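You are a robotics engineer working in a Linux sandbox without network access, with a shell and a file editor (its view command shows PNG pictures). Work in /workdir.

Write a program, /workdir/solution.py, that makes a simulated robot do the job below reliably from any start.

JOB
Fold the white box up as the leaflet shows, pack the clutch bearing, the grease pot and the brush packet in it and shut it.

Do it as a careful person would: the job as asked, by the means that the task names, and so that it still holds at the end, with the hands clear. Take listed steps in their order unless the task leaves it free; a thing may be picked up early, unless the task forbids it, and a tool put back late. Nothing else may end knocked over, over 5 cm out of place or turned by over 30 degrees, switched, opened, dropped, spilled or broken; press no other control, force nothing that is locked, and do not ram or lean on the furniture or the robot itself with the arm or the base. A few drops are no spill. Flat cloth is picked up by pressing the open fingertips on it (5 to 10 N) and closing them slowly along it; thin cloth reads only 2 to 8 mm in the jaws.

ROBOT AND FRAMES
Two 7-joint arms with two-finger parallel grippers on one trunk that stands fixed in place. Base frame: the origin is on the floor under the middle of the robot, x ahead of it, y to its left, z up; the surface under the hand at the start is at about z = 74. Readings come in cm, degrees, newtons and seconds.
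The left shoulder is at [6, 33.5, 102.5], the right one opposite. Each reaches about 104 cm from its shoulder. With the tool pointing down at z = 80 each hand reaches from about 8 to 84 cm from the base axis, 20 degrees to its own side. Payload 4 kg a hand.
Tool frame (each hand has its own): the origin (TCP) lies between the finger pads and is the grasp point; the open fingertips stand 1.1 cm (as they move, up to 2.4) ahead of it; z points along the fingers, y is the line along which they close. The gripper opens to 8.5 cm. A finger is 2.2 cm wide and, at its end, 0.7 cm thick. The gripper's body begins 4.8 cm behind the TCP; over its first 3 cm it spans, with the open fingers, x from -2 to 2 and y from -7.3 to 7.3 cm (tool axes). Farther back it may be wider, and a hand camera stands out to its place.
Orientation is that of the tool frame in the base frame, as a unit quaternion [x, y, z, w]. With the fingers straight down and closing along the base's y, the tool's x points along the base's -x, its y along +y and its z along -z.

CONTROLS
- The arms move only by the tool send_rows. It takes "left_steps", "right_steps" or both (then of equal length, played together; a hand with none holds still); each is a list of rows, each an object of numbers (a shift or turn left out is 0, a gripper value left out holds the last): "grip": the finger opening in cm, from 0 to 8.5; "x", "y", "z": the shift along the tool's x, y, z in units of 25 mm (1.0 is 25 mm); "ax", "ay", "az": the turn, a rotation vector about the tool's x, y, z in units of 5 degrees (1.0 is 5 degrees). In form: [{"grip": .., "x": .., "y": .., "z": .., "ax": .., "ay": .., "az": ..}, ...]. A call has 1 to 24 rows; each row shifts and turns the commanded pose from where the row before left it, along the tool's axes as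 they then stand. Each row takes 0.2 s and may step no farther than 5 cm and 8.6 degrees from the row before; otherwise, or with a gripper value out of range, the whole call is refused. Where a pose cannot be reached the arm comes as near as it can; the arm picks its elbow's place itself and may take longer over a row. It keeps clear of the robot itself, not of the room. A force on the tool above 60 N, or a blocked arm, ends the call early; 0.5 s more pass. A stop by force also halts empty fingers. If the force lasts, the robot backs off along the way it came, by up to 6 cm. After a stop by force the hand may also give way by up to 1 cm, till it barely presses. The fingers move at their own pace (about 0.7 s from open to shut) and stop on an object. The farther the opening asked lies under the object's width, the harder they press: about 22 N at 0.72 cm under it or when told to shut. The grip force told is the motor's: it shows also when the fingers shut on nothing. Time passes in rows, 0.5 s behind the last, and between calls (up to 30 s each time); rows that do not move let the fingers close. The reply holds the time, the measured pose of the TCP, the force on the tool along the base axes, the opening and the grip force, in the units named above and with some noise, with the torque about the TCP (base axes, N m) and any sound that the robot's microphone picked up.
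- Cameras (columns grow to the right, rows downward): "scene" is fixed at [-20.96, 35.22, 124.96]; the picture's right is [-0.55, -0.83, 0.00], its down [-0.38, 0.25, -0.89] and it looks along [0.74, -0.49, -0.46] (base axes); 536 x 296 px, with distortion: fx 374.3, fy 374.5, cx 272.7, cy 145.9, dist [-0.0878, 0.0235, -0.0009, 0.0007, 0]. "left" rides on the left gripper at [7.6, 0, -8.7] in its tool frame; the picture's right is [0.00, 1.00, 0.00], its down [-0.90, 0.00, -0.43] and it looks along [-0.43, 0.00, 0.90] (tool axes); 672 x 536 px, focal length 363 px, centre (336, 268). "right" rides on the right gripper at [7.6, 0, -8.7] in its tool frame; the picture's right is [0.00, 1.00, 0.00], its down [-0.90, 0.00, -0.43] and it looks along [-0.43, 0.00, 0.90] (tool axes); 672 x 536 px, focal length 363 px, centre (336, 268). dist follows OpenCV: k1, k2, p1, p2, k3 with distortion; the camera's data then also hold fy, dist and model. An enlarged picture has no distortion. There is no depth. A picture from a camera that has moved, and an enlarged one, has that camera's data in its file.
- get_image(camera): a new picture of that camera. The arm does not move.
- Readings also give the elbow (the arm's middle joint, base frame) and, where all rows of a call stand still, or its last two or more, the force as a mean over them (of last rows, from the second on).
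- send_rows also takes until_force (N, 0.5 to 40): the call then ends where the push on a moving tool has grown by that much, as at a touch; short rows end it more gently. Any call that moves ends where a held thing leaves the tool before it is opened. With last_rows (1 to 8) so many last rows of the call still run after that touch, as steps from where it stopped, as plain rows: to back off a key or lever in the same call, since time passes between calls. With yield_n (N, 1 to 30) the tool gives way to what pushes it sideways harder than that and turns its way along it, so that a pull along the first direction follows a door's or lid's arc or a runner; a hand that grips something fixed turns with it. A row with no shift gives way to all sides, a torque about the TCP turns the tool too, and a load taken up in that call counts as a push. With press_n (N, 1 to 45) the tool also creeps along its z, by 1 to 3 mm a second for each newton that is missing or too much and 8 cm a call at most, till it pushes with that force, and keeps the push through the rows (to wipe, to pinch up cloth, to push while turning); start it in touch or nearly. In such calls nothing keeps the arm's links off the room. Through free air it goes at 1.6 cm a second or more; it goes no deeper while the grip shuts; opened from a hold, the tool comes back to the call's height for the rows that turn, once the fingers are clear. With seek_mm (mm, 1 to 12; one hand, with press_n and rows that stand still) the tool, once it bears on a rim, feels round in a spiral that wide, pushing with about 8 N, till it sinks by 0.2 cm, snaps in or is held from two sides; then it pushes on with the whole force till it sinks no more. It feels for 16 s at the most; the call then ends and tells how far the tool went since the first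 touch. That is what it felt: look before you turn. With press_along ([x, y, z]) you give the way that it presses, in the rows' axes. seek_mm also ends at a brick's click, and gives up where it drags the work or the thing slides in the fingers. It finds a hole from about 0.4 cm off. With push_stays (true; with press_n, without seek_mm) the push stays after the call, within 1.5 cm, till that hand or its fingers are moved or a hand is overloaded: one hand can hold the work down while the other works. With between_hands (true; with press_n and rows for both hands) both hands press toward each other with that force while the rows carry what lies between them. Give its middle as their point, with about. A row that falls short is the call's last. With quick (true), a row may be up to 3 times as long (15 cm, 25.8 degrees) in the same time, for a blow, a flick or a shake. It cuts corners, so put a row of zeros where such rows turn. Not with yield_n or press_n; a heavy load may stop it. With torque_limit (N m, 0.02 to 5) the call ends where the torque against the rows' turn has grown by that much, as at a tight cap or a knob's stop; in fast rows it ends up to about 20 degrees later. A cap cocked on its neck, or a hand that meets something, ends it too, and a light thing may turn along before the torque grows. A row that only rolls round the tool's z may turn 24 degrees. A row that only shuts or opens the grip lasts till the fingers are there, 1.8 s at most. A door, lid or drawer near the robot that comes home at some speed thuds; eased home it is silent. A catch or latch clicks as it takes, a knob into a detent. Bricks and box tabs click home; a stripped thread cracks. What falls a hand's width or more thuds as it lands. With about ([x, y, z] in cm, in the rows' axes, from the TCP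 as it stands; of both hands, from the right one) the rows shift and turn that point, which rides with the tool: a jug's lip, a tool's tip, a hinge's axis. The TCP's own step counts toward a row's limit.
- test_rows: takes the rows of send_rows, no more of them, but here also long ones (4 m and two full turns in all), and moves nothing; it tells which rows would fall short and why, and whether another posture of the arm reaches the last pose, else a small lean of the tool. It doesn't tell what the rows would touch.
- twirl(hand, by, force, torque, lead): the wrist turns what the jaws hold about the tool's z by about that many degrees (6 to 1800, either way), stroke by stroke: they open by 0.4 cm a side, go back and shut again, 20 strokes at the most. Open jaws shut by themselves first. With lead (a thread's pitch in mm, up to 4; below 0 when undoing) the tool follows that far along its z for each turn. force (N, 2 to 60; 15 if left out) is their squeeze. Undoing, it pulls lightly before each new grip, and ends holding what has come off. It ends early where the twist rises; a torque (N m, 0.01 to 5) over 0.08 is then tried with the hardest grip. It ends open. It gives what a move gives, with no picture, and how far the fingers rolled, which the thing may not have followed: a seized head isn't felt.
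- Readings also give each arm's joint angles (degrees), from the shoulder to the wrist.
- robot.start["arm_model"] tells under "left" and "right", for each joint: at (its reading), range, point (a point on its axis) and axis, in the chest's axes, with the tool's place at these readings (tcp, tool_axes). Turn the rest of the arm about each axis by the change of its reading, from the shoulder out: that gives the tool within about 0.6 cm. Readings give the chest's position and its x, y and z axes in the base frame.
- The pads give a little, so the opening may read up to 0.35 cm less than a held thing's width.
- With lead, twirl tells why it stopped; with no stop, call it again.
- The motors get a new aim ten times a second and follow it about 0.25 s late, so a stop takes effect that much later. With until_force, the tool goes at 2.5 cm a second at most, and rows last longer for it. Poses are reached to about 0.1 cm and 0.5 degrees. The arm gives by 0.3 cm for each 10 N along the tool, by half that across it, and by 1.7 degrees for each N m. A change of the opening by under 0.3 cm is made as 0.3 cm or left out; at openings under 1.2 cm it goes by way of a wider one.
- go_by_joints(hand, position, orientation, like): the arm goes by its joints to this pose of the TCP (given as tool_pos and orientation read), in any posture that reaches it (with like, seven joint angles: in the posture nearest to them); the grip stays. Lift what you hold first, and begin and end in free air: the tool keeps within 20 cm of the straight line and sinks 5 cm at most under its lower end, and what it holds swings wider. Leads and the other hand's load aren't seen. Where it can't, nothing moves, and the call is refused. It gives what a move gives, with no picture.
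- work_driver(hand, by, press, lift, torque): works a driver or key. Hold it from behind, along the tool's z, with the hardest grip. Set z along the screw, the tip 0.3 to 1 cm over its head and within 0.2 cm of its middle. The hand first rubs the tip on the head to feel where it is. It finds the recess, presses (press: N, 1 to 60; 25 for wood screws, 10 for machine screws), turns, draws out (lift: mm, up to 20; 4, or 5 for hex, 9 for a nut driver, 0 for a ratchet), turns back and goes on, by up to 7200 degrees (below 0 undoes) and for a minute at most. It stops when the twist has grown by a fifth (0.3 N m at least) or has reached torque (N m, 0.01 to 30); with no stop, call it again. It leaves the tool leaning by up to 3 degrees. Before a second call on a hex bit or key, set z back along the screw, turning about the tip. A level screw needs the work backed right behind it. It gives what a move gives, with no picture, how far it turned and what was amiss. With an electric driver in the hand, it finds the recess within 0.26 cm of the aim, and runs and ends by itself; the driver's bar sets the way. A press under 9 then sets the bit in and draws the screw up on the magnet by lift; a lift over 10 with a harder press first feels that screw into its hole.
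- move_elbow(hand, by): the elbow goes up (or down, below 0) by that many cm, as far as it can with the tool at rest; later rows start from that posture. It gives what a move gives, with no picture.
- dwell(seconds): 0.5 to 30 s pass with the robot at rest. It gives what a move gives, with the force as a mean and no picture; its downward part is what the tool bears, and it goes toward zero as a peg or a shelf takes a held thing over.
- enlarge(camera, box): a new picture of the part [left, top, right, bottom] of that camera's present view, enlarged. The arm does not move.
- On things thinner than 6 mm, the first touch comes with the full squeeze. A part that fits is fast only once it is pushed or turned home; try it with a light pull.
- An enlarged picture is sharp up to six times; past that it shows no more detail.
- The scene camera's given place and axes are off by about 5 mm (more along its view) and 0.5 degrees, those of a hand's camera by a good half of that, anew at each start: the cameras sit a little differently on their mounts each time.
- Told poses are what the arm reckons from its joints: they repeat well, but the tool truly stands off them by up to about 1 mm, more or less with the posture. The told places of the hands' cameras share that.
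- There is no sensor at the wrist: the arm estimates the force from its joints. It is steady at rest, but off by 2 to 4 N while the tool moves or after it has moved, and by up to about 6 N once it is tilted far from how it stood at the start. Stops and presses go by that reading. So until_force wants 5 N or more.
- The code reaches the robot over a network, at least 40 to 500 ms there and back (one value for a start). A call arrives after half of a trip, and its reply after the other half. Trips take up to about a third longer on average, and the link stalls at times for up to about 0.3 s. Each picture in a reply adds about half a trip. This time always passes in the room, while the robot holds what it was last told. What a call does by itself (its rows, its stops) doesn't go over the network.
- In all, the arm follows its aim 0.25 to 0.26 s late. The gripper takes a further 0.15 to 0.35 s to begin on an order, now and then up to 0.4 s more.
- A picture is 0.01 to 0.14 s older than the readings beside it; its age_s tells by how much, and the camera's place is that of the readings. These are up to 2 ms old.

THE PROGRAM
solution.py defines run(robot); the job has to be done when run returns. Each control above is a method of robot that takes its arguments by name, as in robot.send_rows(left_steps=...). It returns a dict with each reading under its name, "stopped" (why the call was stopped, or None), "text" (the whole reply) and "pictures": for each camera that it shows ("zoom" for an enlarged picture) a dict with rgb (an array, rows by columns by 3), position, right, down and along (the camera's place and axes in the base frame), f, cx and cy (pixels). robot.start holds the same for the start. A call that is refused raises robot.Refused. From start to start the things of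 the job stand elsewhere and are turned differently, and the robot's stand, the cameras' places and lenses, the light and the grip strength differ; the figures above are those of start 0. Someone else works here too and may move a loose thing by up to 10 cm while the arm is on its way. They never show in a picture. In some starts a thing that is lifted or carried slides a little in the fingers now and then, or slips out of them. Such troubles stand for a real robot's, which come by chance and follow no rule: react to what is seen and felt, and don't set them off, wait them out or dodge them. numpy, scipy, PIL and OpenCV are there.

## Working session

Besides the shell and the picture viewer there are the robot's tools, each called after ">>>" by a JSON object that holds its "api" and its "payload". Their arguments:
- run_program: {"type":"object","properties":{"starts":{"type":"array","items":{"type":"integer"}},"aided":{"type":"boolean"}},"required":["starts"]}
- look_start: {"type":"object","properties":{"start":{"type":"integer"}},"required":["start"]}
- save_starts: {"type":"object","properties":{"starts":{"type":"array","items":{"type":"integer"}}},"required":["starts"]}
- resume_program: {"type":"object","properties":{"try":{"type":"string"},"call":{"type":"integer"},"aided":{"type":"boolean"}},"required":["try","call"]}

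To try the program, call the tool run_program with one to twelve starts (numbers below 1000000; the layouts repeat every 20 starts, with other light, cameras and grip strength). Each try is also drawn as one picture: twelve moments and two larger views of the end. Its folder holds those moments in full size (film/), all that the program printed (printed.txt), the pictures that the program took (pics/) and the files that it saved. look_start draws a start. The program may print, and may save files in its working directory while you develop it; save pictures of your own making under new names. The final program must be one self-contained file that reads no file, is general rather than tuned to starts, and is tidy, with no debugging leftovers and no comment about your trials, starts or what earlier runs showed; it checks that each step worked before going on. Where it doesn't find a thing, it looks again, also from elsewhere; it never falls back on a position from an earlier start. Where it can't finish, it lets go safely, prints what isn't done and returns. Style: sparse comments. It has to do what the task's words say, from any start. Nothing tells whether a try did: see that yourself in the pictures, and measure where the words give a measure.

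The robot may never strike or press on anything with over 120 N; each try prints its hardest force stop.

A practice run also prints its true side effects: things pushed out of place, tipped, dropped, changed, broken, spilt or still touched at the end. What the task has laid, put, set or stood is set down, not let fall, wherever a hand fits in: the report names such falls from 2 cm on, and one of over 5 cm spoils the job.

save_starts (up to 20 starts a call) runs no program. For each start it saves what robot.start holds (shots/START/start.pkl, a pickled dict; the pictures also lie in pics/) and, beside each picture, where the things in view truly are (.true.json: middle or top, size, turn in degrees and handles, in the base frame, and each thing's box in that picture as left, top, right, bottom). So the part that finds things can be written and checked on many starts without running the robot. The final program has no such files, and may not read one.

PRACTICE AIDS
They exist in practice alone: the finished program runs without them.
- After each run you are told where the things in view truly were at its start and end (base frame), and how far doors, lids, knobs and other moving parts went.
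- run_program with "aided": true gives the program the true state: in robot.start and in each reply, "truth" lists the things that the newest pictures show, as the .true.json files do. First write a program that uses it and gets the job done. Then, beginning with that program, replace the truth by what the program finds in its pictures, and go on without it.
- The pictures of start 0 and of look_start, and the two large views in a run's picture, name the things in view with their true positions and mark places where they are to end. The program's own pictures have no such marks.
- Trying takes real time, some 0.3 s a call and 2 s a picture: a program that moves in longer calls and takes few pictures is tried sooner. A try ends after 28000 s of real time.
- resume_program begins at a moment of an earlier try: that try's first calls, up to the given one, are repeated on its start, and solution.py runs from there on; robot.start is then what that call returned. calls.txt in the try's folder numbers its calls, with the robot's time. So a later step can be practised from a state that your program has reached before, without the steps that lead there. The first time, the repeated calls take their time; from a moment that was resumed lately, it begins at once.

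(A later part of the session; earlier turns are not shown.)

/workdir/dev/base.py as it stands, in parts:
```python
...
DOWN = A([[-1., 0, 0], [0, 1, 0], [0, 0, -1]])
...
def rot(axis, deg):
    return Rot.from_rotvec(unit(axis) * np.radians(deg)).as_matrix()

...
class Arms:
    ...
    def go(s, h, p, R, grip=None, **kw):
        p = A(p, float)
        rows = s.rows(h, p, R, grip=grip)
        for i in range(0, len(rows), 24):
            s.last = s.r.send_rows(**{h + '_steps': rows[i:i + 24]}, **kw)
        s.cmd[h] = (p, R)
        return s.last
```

>>> {"api": "run_program", "payload": {"starts": [0], "aided": true}}

```text
start 0: the program ran to its end; ended at 14 s after 10 calls; force stops 0; side effects: none; picture: runs/002_start0/film.png
truly, at the start (base frame, cm): white box middle [38.1, -9.7, 74.1], turned -71.0 degrees; clutch bearing middle [32.6, 7.3, 74.9], turned -85.0 degrees; white box inside top [38.3, -9.7, 74.3], turned -71.0 degrees; grease pot middle [38.8, 14.3, 74.9], turned 98.0 degrees; brush packet middle [48.2, 14.6, 74.9], turned 7.0 degrees; white box right back ear middle [50.9, -15.6, 74.1], turned to 0.0 degrees (shut 90.0, open 0.0); white box right side middle [41.3, -19.0, 74.1], turned to 0.0 degrees (shut 90.0, open 0.0); white box right lid wing middle [60.2, -11.4, 74.1], turned to 0.0 degrees (shut 90.0, open 0.0); white box back wall middle [47.8, -6.4, 74.1], turned to -0.0 degrees (shut 90.0, open 0.0); white box right front ear middle [31.4, -22.4, 74.1], turned to -0.0 degrees (shut 90.0, open 0.0); box leaflet middle [59.9, -46.5, 87.3], turned -86.0 degrees; white box lid middle [57.0, -3.2, 74.1], turned to 0.0 degrees (shut 90.0, open 0.0); white box left lid wing middle [54.4, 5.2, 74.1], turned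 to 0.0 degrees (shut 90.0, open 0.0); white box front wall middle [28.4, -13.1, 74.1], turned to -0.0 degrees (shut 90.0, open 0.0); white box left back ear middle [44.5, 2.8, 74.1], turned to 0.0 degrees (shut 90.0, open 0.0); red t-shirt middle [59.1, 42.9, 79.3], its own corners (two of the hem, then the upper outer ends) [[68.5, 40.2, 74.2], [63.7, 42.1, 74.1], [68.9, 51.1, 75.3], [66.9, 47.7, 74.4]], the middle of its top edge [56.6, 42.7, 83.3], 11% lying open
truly, at the end (base frame, cm): white box middle [38.1, -9.7, 74.1], turned -71.0 degrees; clutch bearing middle [32.6, 7.3, 74.9], turned -85.0 degrees; white box inside top [38.3, -9.7, 74.3], turned -71.0 degrees; grease pot middle [38.8, 14.3, 74.9], turned 98.0 degrees; brush packet middle [48.2, 14.6, 74.9], turned 7.0 degrees; white box back wall middle [47.8, -6.4, 74.1], turned to -0.0 degrees (shut 90.0, open 0.0); white box right back ear middle [50.9, -15.6, 74.1], turned to 0.0 degrees (shut 90.0, open 0.0); white box right side middle [41.3, -19.0, 74.1], turned to 0.0 degrees (shut 90.0, open 0.0); white box lid middle [57.0, -3.2, 74.1], turned to 0.0 degrees (shut 90.0, open 0.0); white box right lid wing middle [60.2, -11.4, 74.1], turned to 0.0 degrees (shut 90.0, open 0.0); white box left back ear middle [44.5, 2.8, 74.1], turned to 0.0 degrees (shut 90.0, open 0.0); white box left side middle [34.9, -0.5, 74.1], turned to 0.0 degrees (shut 90.0, open 0.0); white box left lid wing middle [54.4, 5.2, 74.1], turned to 0.0 degrees (shut 90.0, open 0.0); white box front wall middle [28.4, -13.1, 74.1], turned to -0.0 degrees (shut 90.0, open 0.0); white box lid flap middle [65.8, -0.1, 74.1], turned to 0.0 degrees (shut 90.0, open 0.0); white box right front ear middle [31.4, -22.4, 74.1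], turned to -0.0 degrees (shut 90.0, open 0.0)
truly, parts that move: white box right back ear turns from 90 (shut) to 0 (open) degrees: 0 at the start, 0 to 0 on the way, 0 at the end; white box right side turns from 90 (shut) to 0 (open) degrees: 0 at the start, 0 to 0 on the way, 0 at the end; white box right lid wing turns from 90 (shut) to 0 (open) degrees: 0 at the start, 0 to 0 on the way, 0 at the end; white box back wall turns from 90 (shut) to 0 (open) degrees: -0 at the start, -0 to -0 on the way, -0 at the end; white box right front ear turns from 90 (shut) to 0 (open) degrees: -0 at the start, -0 to -0 on the way, -0 at the end; white box lid turns from 90 (shut) to 0 (open) degrees: 0 at the start, 0 to 0 on the way, 0 at the end; white box left lid wing turns from 90 (shut) to 0 (open) degrees: 0 at the start, 0 to 0 on the way, 0 at the end; white box front wall turns from 90 (shut) to 0 (open) degrees: -0 at the start, -0 to -0 on the way, -0 at the end
w': -71.0}, {'name': 'grease pot', 'centre': [38.8, 14.3, 74.9], 'size': [4.0, 4.0, 1.8], 'yaw': 98.0, 'tilt': 0, 'foot_top_z': [74.0, 75.8]}, {'name': 'brush packet', 'centre': [48.2, 14.6, 74.9], 'size': [5.5, 3.4, 1.8], 'yaw': 7.0, 'tilt': 0, 'foot_top_z': [74.0, 75.8]}, {'name': 'white box right back ear', 'centre': [50.9, -15.6, 74.1], 'handles': [[52.5, -14.6, 74.1]], 'moves': 'turns', 'axis': [0.33, -0.94, 0.0], 'pivot': [48.7, -16.4, 74.1], 'now': 0.0, 'shut_open': [90.0, 0.0]}, {'name': 'white box right side', 'centre': [41.3, -19.0, 74.1], 'moves': 'turns', 'axis': [-0.94, -0.33, 0.0], 'pivot': [40.6, -17.0, 74.1], 'now': 0.0, 'shut_open': [90.0, 0.0]}, {'name': 'white box right lid wing', 'centre': [60.2, -11.4, 74.1], 'handles': [[61.4, -12.0, 74.1]], 'moves': 'turns', 'axis': [-0.94, -0.33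, 0.0], 'pivot': [59.4, -10.0, 74.1], 'now': 0.0, 'shut_open': [90.0, 0.0]}, {'name': 'white box back wall', 'centre': [47.8, -6.4, 74.1], 'moves': 'turns', 'axis': [0.33, -0.94, 0.0], 'pivot': [45.8, -7.1, 74.1], 'now': -0.0, 'shut_open': [90.0, 0.0]}, {'name': 'white box right front ear', 'centre': [31.4, -22.4, 74.1], 'handles': [[29.4, -22.6, 74.1]], 'moves': 'turns', 'axis': [-0.33, 0.94, 0.0], 'pivot': [33.9, -21.6, 74.1], 'now': -0.0, 'shut_open': [90.0, 0.0]}, {'name': 'box leaflet', 'centre': [59.9, -46.5, 87.3], 'size': [42.0, 19.3, 26.5], 'yaw': -86.0, 'tilt': 0, 'foot_top_z': [74.0, 100.5]}, {'name': 'white box lid', 'centre': [57.0, -3.2, 74.1], 'moves': 'turns', 'axis': [0.33, -0.94, 0.0], 'pivot': [49.8, -5.7, 74.1], 'now': 0.0, 'shut_open': [90.0, 0.0]}, {'name': 'white box left lid wing', 'centre': [54.4, 5.2, 74.1], 'handles': [[54.9, 6.5, 74.1]], 'moves': 'turns', 'axis': [0.94, 0.33, 0.0], 'pivot': [54.7, 3.6, 74.1], 'now': 0.0, 'shut_open': [90.0, 0.0]}, {'name': 'white box front wall', 'centre': [28.4, -13.1, 74.1], 'moves': 'turns', 'axis': [-0.33, 0.94, 0.0], 'pivot': [30.4, -12.4, 74.1], 'now': -0.0, 'shut_open': [90.0, 0.0]}, {'name': 'white box left back ear', 'centre': [44.5, 2.8, 74.1], 'handles': [[46.5, 2.6, 74.1]], 'moves': 'turns', 'axis': [0.33, -0.94, 0.0], 'pivot': [42.3, 2.1, 74.1], 'now': 0.0, 'shut_open': [90.0, 0.0]}, {'name': 'red t-shirt', 'centre': [59.1, 42.9, 79.3], 'corners': [[55.3, 54.4, 75.5], [51.1, 34.1, 85.7], [68.7, 32.7, 76.2], [67.6, 54.7, 74.4]], 'top_z': 90.1, 'own_corners': [[68.5, 40.2, 74.2], [63.7, 42.1, 74.1], [68.9, 51.1, 75.3], [66.9, 47.7, 74.4]], 'lies_open': 0.11, 'neck': [56.6, 42.7, 83.3]}]
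```

```bash
cd /workdir; ls -R runs/002_start0 | head -80; cut -c1-600 runs/002_start0/printed.txt | head -90; cat runs/002_start0/calls.txt | cut -c1-200
```

```text
runs/002_start0:
calls.txt
film
film.png
pics
printed.txt
solution.py

runs/002_start0/film:
00_0s.png
01_0s.png
02_5s.png
03_5s.png
04_5s.png
05_5s.png
06_10s.png
07_10s.png
08_10s.png
09_10s.png
10_14s.png
11_14s.png

runs/002_start0/pics:
000_left.json
000_left.png
000_right.json
000_right.png
000_scene.json
000_scene.png
002_right.json
002_right.png
004_right.json
004_right.png
006_zoom.json
006_zoom.png
007_zoom.json
007_zoom.png
010_right.json
010_right.png
012_right.json
012_right.png
time: 3.2
left_tool_pos: [51.05, 18.47, 103.73]
left_orientation: [0.0, 1.0, 0.0, 0.0]
left_ft_force: [0.1, -0.5, -0.6]
left_ft_torque: [-0.01, 0.24, 0.03]
left_finger_gap: 8.53
left_grasp_force: 0.0
left_joint angles: [-5.3, 27.8, -37.7, 77.7, 16.8, 80.2, 148.0]
left_elbow: [25.09, 35.39, 139.89]
right_tool_pos: [38.03, -46.11, 97.05]
right_orientation: [0.0, 0.924, 0.001, 0.382]
right_ft_force: [1.1, 1.0, 2.2]
right_ft_torque: [-0.35, 0.46, -0.28]
right_finger_gap: 8.53
right_grasp_force: 0.1
right_joint angles: [-129.3, 28.4, -100.6, 145.2, 57.5, 3.0, 160.6]
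right_elbow: [-7.3, -47.2, 139.79]
right joints allow a turn about the tool's z of: [350.0, -20.0]
chest position: [0.01, 0.0, 102.48]
chest axes: [[1.0, -0.0001, 0.0], [0.0001, 1.0, 0.0], [0.0, 0.0, 1.0]]
dict_keys(['stopped', 'text', 'time', 'left_tool_pos', 'left_orientation', 'left_ft_force', 'left_ft_torque', 'left_finger_gap', 'left_grasp_force', 'left_joint angles', 'left_elbow', 'right_tool_pos', 'right_orientation', 'right_ft_force', 'right_ft_torque', 'right_finger_gap', 'right_grasp_force', 'right_joint angles', 'right_elbow', "right joints allow a turn about the tool's z of", 'chest position', 'chest axes', 'truth', 'pictures']) dict_keys([])
taken
2.00 times; it has an f, cx and cy of its own {'position': array([ 26.61, -45.98,  97.77]), 'right': array([0.002, 1.   , 0.003]), 'down': array([ 0.3345, -0.0035,  0.9423]), 'along': array([ 9.423e-01, -9.000e-04, -3.345e-01]), 'f': 726.2, 'cx': 672.0, 'cy': 536.0, 'age_s': 0.047, 'rgb': (536, 672, 3)}
[{'name': 'white box', 'centre': [38.1, -9.7, 74.1], 'size': [15.3, 16.3, 0.3], 'yaw': -71.0, 'tilt': 0, 'foot_top_z': [74.0, 74.3]}, {'name': 'clutch bearing', 'centre': [32.6, 7.3, 74.9], 'size': [5.2, 5.2, 1.8], 'yaw': -85.0, 'tilt': 0, 'foot_top_z': [74.0, 75.8]}, {'name': 'white box inside', 'top': [38.3, -9.7, 74.3], 'size': [12.6, 12.6], 'yaw': -71.0}, {'name': 'grease pot', 'centre': [38.8, 14.3, 74.9], 'size': [4.0, 4.0, 1.8], 'yaw': 98.0, 'tilt': 0, 'foot_top_z': [74.0, 75.8]}, {'name': 'brush packet', 'centre': [48.2, 14.6, 74.9], 'size': [5.5, 3.4, 1.8], 'yaw': 7.0, 'tilt': 0, 'foo
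1 3.2 s send_rows
2 3.5 s get_image
3 4.7 s send_rows
4 5.0 s get_image
5 5.5 s enlarge
6 5.9 s enlarge
7 10.5 s send_rows
8 10.8 s get_image
9 13.3 s send_rows
10 13.7 s get_image
```

```bash
cd /workdir; python3 -c "
from PIL import Image
p='runs/002_start0/pics/'
W=Image.new('RGB',(672*2,536*2))
for i,n in enumerate(['002_right','004_right','010_right','012_right']):
    W.paste(Image.open(p+n+'.png').rotate(180),((i%2)*672,(i//2)*536))
W.save('tmp/a.png')"
```

```text
(no output)
```

View /workdir/tmp/a.png

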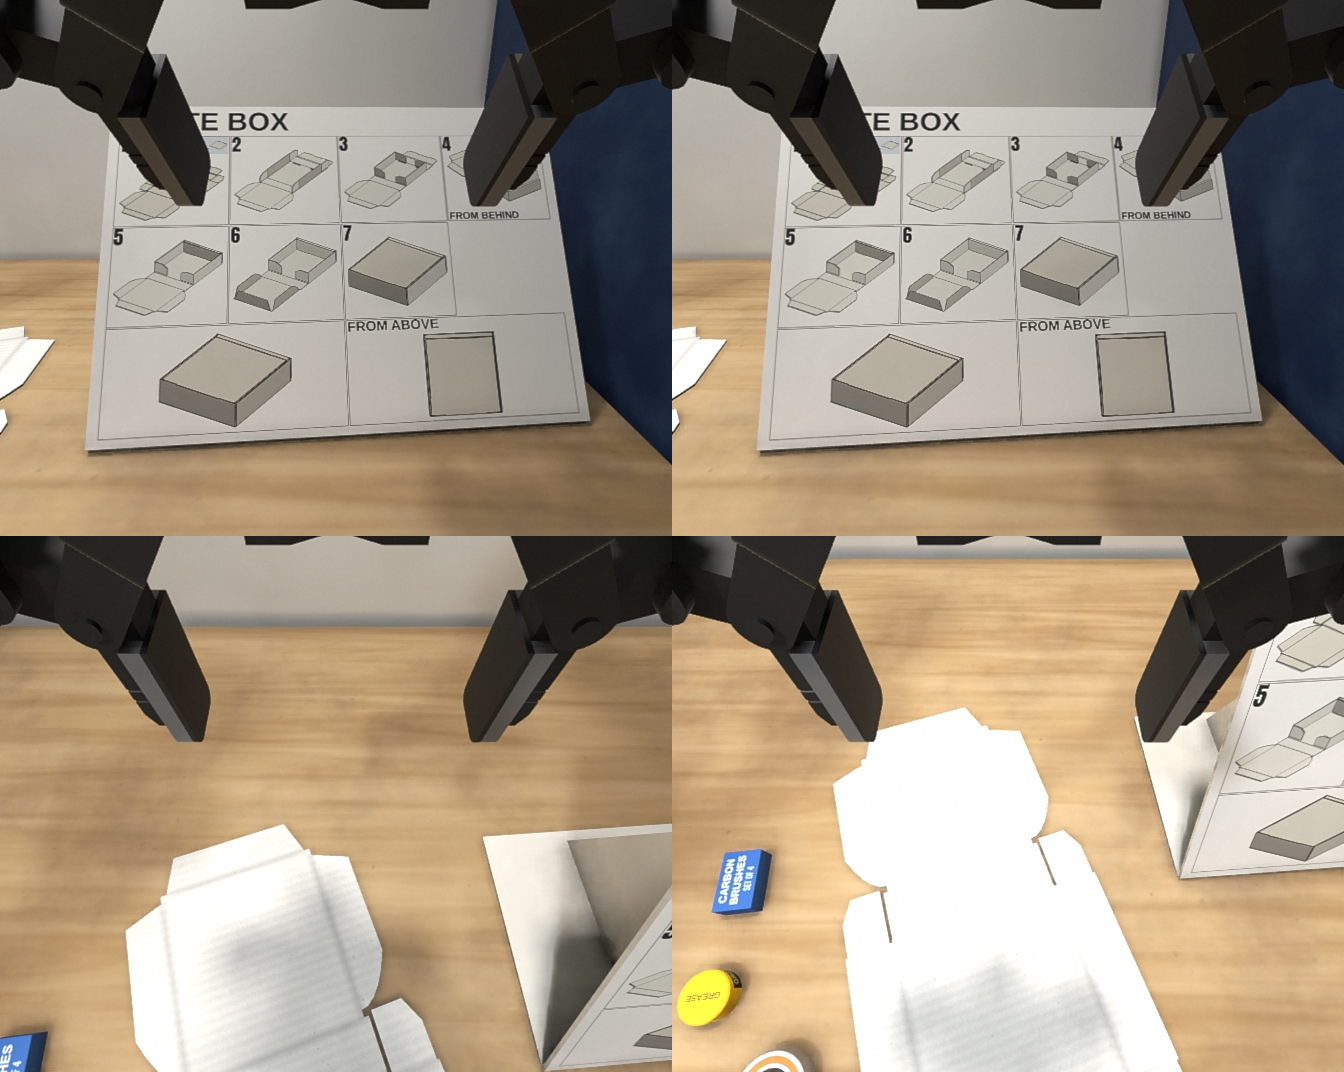

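```bash
cd /workdir; cat > dev/e1.py <<'E'
from PIL import Image
import json
def run(robot):
    a = Arms(robot)
    R = rot([0,1,0], -45) @ DOWN
    o = a.go('right', [40, -46, 101], R, grip=8.5)
    print(o['right_tool_pos'])
    o = robot.get_image(camera='right')
    for i in range(4):
        for j in range(3):
            x=60+i*135; y=60+j*105
            o = robot.enlarge(camera='right', box=[x,y,x+168,y+134])
    o = a.go('right', [36, -10, 108], DOWN)
    print(o['right_tool_pos'])
    o = robot.get_image(camera='right')
    R = rot([0,1,0], 25) @ DOWN
    o = a.go('right', [44, -8, 100], R)
    print(o['right_tool_pos'])
    o = robot.get_image(camera='right')
    for t in o['truth']: print(json.dumps(t))
    o = a.go('right', [34, -12, 90], R)
    print(o['right_tool_pos'])
    o = robot.get_image(camera='right')
    for t in o['truth']: print(json.dumps(t))
E
cat dev/base.py dev/e1.py > solution.py
```

```text
(no output)
```

>>> {"api": "run_program", "payload": {"starts": [0], "aided": true}}

```text
start 0: the program ran to its end; ended at 17 s after 20 calls; force stops 0; side effects: none; picture: runs/003_start0/film.png
truly, at the start (base frame, cm): white box middle [38.1, -9.7, 74.1], turned -71.0 degrees; clutch bearing middle [32.6, 7.3, 74.9], turned -85.0 degrees; white box inside top [38.3, -9.7, 74.3], turned -71.0 degrees; grease pot middle [38.8, 14.3, 74.9], turned 98.0 degrees; brush packet middle [48.2, 14.6, 74.9], turned 7.0 degrees; white box right back ear middle [50.9, -15.6, 74.1], turned to 0.0 degrees (shut 90.0, open 0.0); white box right side middle [41.3, -19.0, 74.1], turned to 0.0 degrees (shut 90.0, open 0.0); white box right lid wing middle [60.2, -11.4, 74.1], turned to 0.0 degrees (shut 90.0, open 0.0);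 white box back wall middle [47.8, -6.4, 74.1], turned to -0.0 degrees (shut 90.0, open 0.0); white box right front ear middle [31.4, -22.4, 74.1], turned to -0.0 degrees (shut 90.0, open 0.0); box leaflet middle [59.9, -46.5, 87.3], turned -86.0 degrees; white box lid middle [57.0, -3.2, 74.1], turned to 0.0 degrees (shut 90.0, open 0.0); white box left lid wing middle [54.4, 5.2, 74.1], turned to 0.0 degrees (shut 90.0, open 0.0); white box front wall middle [28.4, -13.1, 74.1], turned to -0.0 degrees (shut 90.0, open 0.0); white box left back ear middle [44.5, 2.8, 74.1], turned to 0.0 degrees (shut 90.0, open 0.0); red t-shirt middle [59.1, 42.9, 79.3], its own corners (two of the hem, then the upper outer ends) [[68.5, 40.2, 74.2], [63.7, 42.1, 74.1], [68.9, 51.1, 75.3], [66.9, 47.7, 74.4]], the middle of its top edge [56.6, 42.7, 83.3], 11% lying open
truly, at the end (base frame, cm): white box middle [38.1, -9.7, 74.1], turned -71.0 degrees; clutch bearing middle [32.6, 7.3, 74.9], turned -85.0 degrees; white box inside top [38.3, -9.7, 74.3], turned -71.0 degrees; grease pot middle [38.8, 14.3, 74.9], turned 98.0 degrees; brush packet middle [48.2, 14.6, 74.9], turned 7.0 degrees; white box front wall middle [28.4, -13.1, 74.1], turned to -0.0 degrees (shut 90.0, open 0.0); white box wall top middle [26.1, -13.9, 74.1], turned to 0.0 degrees (shut 90.0, open 0.0); white box right side middle [41.3, -19.0, 74.1], turned to 0.0 degrees (shut 90.0, open 0.0); white box inner wall middle [23.8, -14.7, 74.1], turned to 0.0 degrees (shut 90.0, open 0.0); white box right front ear middle [31.4, -22.4, 74.1], turned to -0.0 degrees (shut 90.0, open 0.0); white box left side middle [34.9, -0.5, 74.1], turned to 0.0 degrees (shut 90.0, open 0.0); white box left front ear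 middle [25.0, -3.9, 74.1], turned to -0.0 degrees (shut 90.0, open 0.0); white box back wall middle [47.8, -6.4, 74.1], turned to -0.0 degrees (shut 90.0, open 0.0); white box right back ear middle [50.9, -15.6, 74.1], turned to 0.0 degrees (shut 90.0, open 0.0); white box left back ear middle [44.5, 2.8, 74.1], turned to 0.0 degrees (shut 90.0, open 0.0); white box lid middle [57.0, -3.2, 74.1], turned to 0.0 degrees (shut 90.0, open 0.0)
truly, parts that move: white box right back ear turns from 90 (shut) to 0 (open) degrees: 0 at the start, 0 to 0 on the way, 0 at the end; white box right side turns from 90 (shut) to 0 (open) degrees: 0 at the start, 0 to 0 on the way, 0 at the end; white box right lid wing turns from 90 (shut) to 0 (open) degrees: 0 at the start, 0 to 0 on the way, 0 at the end; white box back wall turns from 90 (shut) to 0 (open) degrees: -0 at the start, -0 to -0 on the way, -0 at the end; white box right front ear turns from 90 (shut) to 0 (open) degrees: -0 at the start, -0 to -0 on the way, -0 at the end; white box lid turns from 90 (shut) to 0 (open) degrees: 0 at the start, 0 to 0 on the way, 0 at the end; white box left lid wing turns from 90 (shut) to 0 (open) degrees: 0 at the start, 0 to 0 on the way, 0 at the end; white box front wall turns from 90 (shut) to 0 (open) degrees: -0 at the start, -0 to -0 on the way, -0 at the end
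ot_top_z": [74.0, 75.8]}
{"name": "white box inside", "top": [38.3, -9.7, 74.3], "size": [12.6, 12.6], "yaw": -71.0}
{"name": "grease pot", "centre": [38.8, 14.3, 74.9], "size": [4.0, 4.0, 1.8], "yaw": 98.0, "tilt": 0, "foot_top_z": [74.0, 75.8]}
{"name": "brush packet", "centre": [48.2, 14.6, 74.9], "size": [5.5, 3.4, 1.8], "yaw": 7.0, "tilt": 0, "foot_top_z": [74.0, 75.8]}
{"name": "white box front wall", "centre": [28.4, -13.1, 74.1], "moves": "turns", "axis": [-0.33, 0.94, 0.0], "pivot": [30.4, -12.4, 74.1], "now": -0.0, "shut_open": [90.0, 0.0]}
{"name": "white box wall top", "centre": [26.1, -13.9, 74.1], "moves": "turns", "axis": [-0.33, 0.94, 0.0], "pivot": [26.4, -13.8, 74.1], "now": 0.0, "shut_open": [90.0, 0.0]}
{"name": "white box right side", "centre": [41.3, -19.0, 74.1], "moves": "turns", "axis": [-0.94, -0.33, 0.0], "pivot": [40.6, -17.0, 74.1], "now": 0.0, "shut_open": [90.0, 0.0]}
{"name": "white box inner wall", "centre": [23.8, -14.7, 74.1], "handles": [[22.6, -15.1, 74.1]], "moves": "turns", "axis": [-0.33, 0.94, 0.0], "pivot": [25.8, -14.0, 74.1], "now": 0.0, "shut_open": [90.0, 0.0]}
{"name": "white box right front ear", "centre": [31.4, -22.4, 74.1], "handles": [[29.4, -22.6, 74.1]], "moves": "turns", "axis": [-0.33, 0.94, 0.0], "pivot": [33.9, -21.6, 74.1], "now": -0.0, "shut_open": [90.0, 0.0]}
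{"name": "white box left side", "centre": [34.9, -0.5, 74.1], "moves": "turns", "axis": [0.94, 0.33, 0.0], "pivot": [35.6, -2.5, 74.1], "now": 0.0, "shut_open": [90.0, 0.0]}
{"name": "white box left front ear", "centre": [25.0, -3.9, 74.1], "handles": [[23.4, -5.4, 74.1]], "moves": "turns", "axis": [-0.33, 0.94, 0.0], "pivot": [27.5, -3.0, 74.1], "now": -0.0, "shut_open": [90.0, 0.0]}
{"name": "white box back wall", "centre": [47.8, -6.4, 74.1], "moves": "turns", "axis": [0.33, -0.94, 0.0], "pivot": [45.8, -7.1, 74.1], "now": -0.0, "shut_open": [90.0, 0.0]}
{"name": "white box right back ear", "centre": [50.9, -15.6, 74.1], "handles": [[52.5, -14.6, 74.1]], "moves": "turns", "axis": [0.33, -0.94, 0.0], "pivot": [48.7, -16.4, 74.1], "now": 0.0, "shut_open": [90.0, 0.0]}
{"name": "white box left back ear", "centre": [44.5, 2.8, 74.1], "handles": [[46.5, 2.6, 74.1]], "moves": "turns", "axis": [0.33, -0.94, 0.0], "pivot": [42.3, 2.1, 74.1], "now": 0.0, "shut_open": [90.0, 0.0]}
{"name": "white box lid", "centre": [57.0, -3.2, 74.1], "moves": "turns", "axis": [0.33, -0.94, 0.0], "pivot": [49.8, -5.7, 74.1], "now": 0.0, "shut_open": [90.0, 0.0]}
```

```bash
cd /workdir; ls runs/003_start0/pics/*.png; python3 -c "
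from PIL import Image
import glob
fs=sorted(glob.glob('runs/003_start0/pics/*zoom.png'))
W=Image.new('RGB',(504*4,402*3))
for k,f in enumerate(fs):
    i,j=k//3,k%3
    W.paste(Image.open(f).resize((504,402),Image.LANCZOS),(i*504,j*402))
W.rotate(180).save('tmp/a.png')
fs=sorted(glob.glob('runs/003_start0/pics/*right.png'))[1:]
W=Image.new('RGB',(672*2,536*2))
for i,n in enumerate(fs):
    W.paste(Image.open(n).rotate(180),((i%2)*672,(i//2)*536))
W.save('tmp/b.png')"
```

```text
runs/003_start0/pics/000_left.png
runs/003_start0/pics/000_right.png
runs/003_start0/pics/000_scene.png
runs/003_start0/pics/002_right.png
runs/003_start0/pics/003_zoom.png
runs/003_start0/pics/004_zoom.png
runs/003_start0/pics/005_zoom.png
runs/003_start0/pics/006_zoom.png
runs/003_start0/pics/007_zoom.png
runs/003_start0/pics/009_zoom.png
runs/003_start0/pics/010_zoom.png
runs/003_start0/pics/011_zoom.png
runs/003_start0/pics/012_zoom.png
runs/003_start0/pics/013_zoom.png
runs/003_start0/pics/014_zoom.png
runs/003_start0/pics/015_zoom.png
runs/003_start0/pics/018_right.png
runs/003_start0/pics/020_right.png
runs/003_start0/pics/022_right.png
```

View /workdir/tmp/a.png

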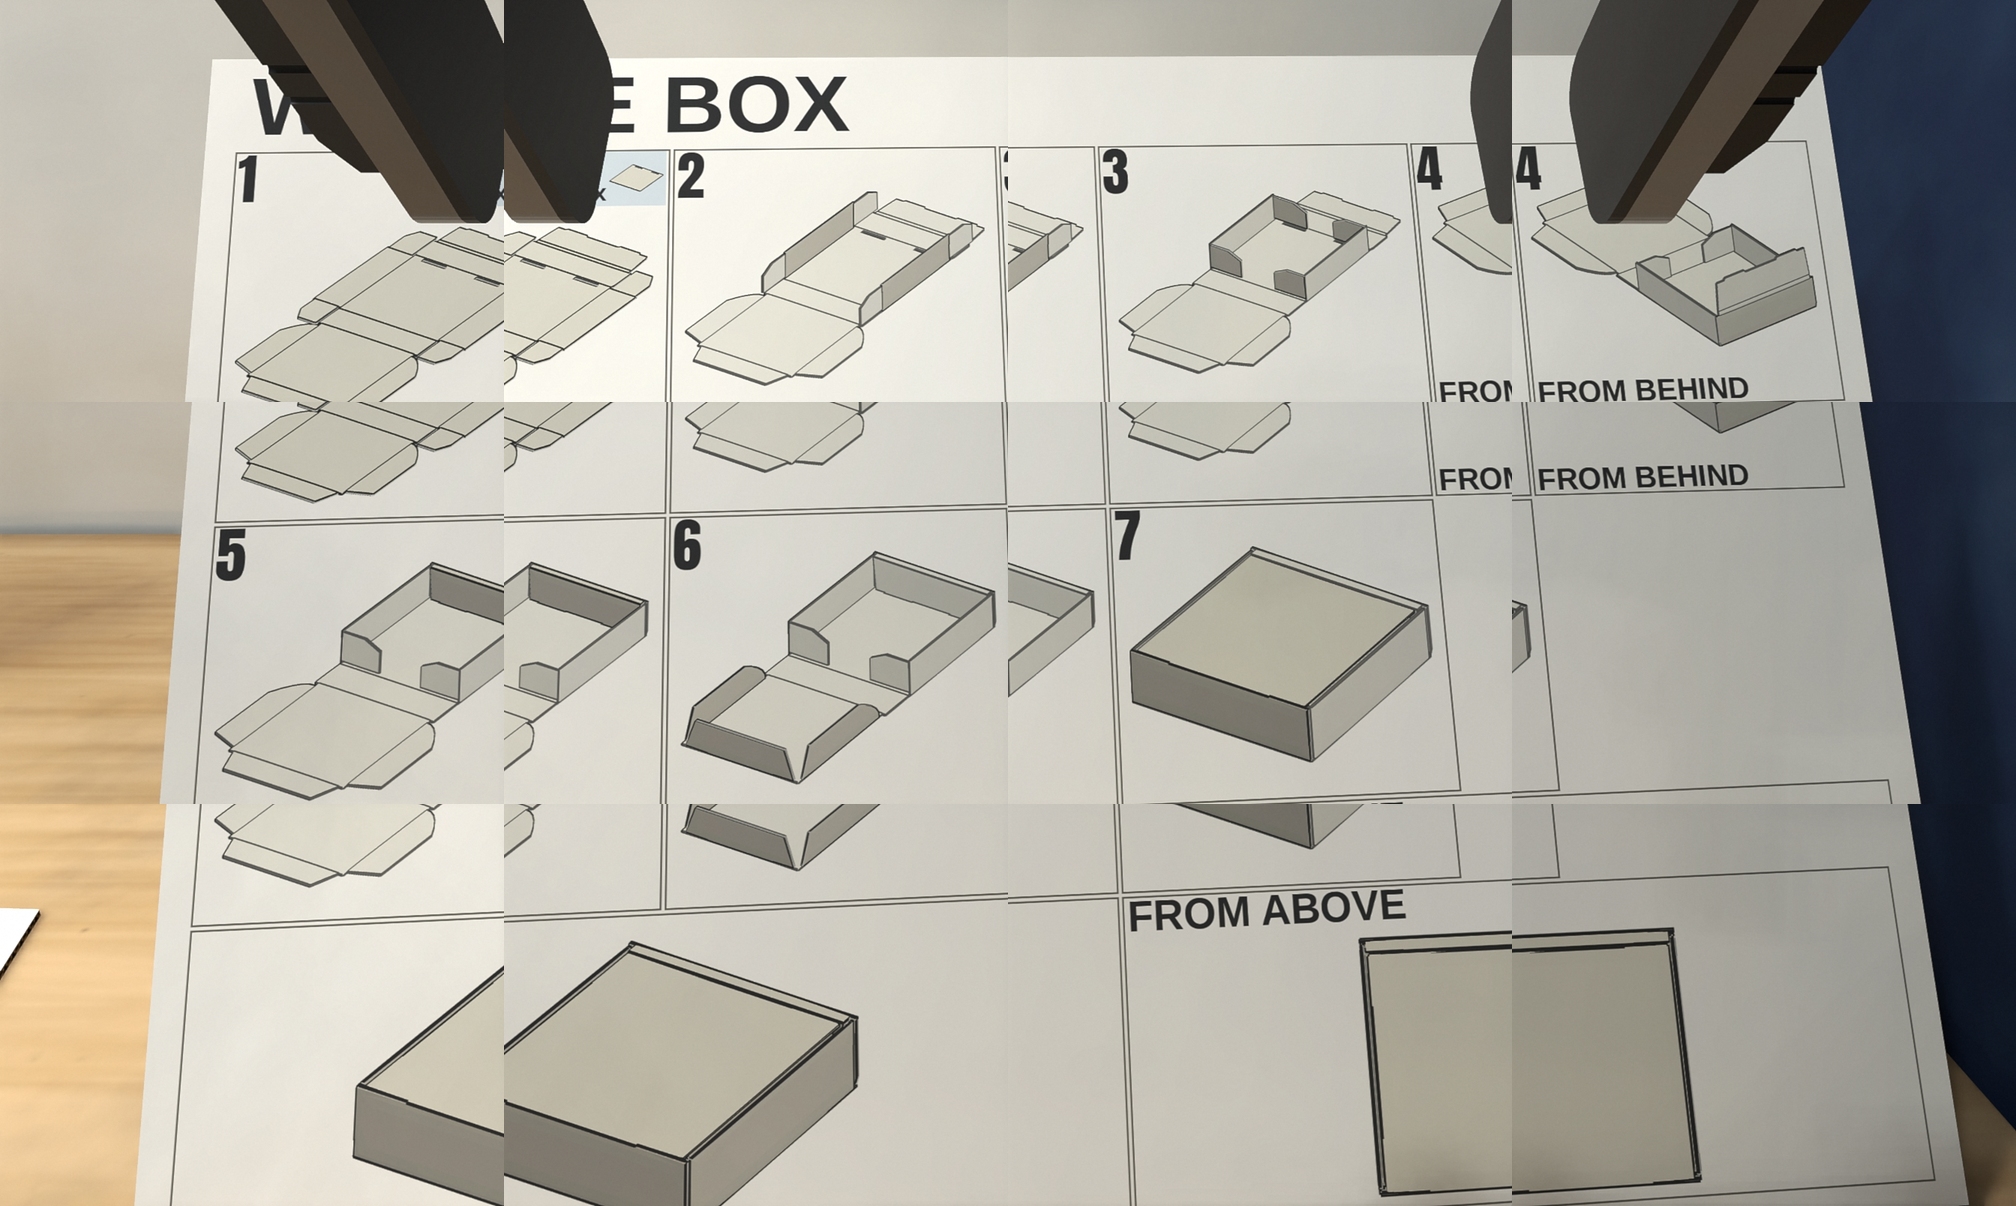

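View /workdir/tmp/b.png

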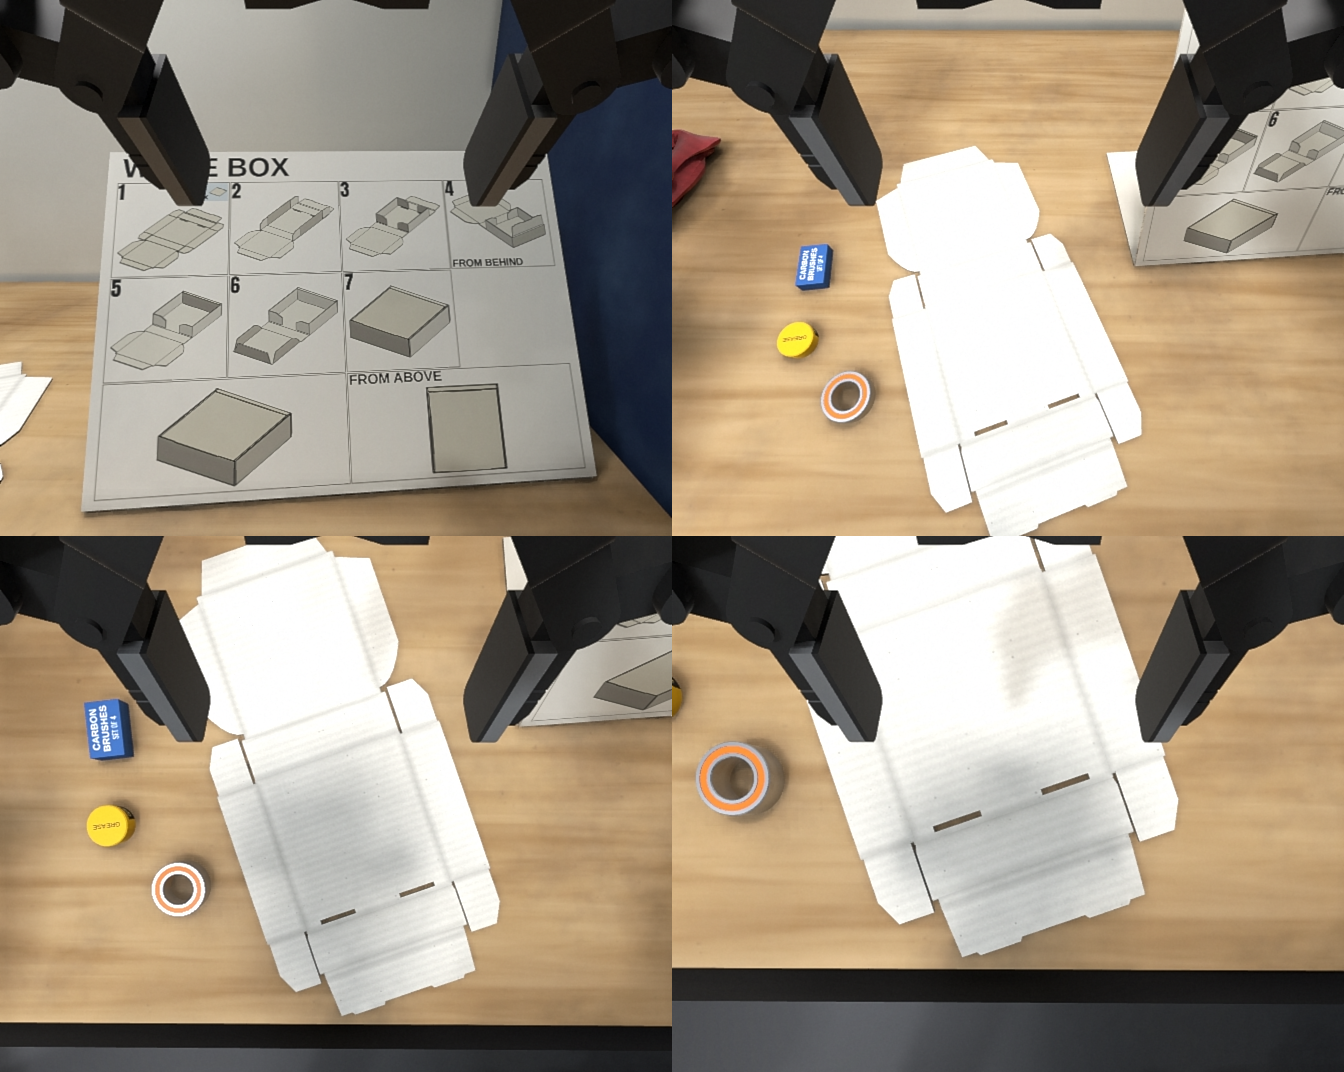

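```bash
cd /workdir; cat > dev/vis.py <<'E'
import json, numpy as np, cv2
from PIL import Image
def load(path):
    c=json.load(open(path[:-4]+'.json'))
    c={k:(np.array(v) if isinstance(v,list) else v) for k,v in c.items()}
    c['rgb']=np.array(Image.open(path).convert('RGB'))
    return c
def proj(c,P):
    d=np.asarray(P,float)-c['position']
    z=d@c['along']; x=d@c['right']/z; y=d@c['down']/z
    if 'dist' in c:
        k1,k2,p1,p2,k3=c['dist']; r=x*x+y*y; g=1+k1*r+k2*r*r+k3*r**3
        x,y=x*g+2*p1*x*y+p2*(r+2*x*x), y*g+p1*(r+2*y*y)+2*p2*x*y
    return np.stack([c['cx']+c['f']*x,c['cy']+c.get('fy',c['f'])*y],-1)
def rect(c,o,yaw,ur,vr,s,z=74.27):
    a=np.radians(yaw); U=np.array([np.cos(a),np.sin(a),0]); V=np.array([-np.sin(a),np.cos(a),0])
    u=np.arange(ur[0],ur[1],1/s); v=np.arange(vr[1],vr[0],-1/s)
    P=np.array([o[0],o[1],z])+u[None,:,None]*U+v[:,None,None]*V
    q=proj(c,P).astype(np.float32)-0.5
    return cv2.remap(c['rgb'],q[...,0],q[...,1],cv2.INTER_CUBIC)
E
python3 - <<'E'
import sys; sys.path.insert(0,'dev')
from vis import *
out=[]
for f in ['018_right','020_right']:
    c=load('runs/003_start0/pics/'+f+'.png')
    s=30
    im=rect(c,[38.1,-9.7],19,(-19,33),(-13,13),s)
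    for u in range(-19,33):
        for v in range(-13,13):
            cv2.circle(im,(int((u+19)*s),int((13-v)*s)),1,(255,0,0) if u%5 or v%5 else (0,0,255),-1 if u%5 or v%5 else 3)
    out.append(im)
Image.fromarray(np.vstack(out)).save('tmp/a.png')
E
```

```text
(no output)
```

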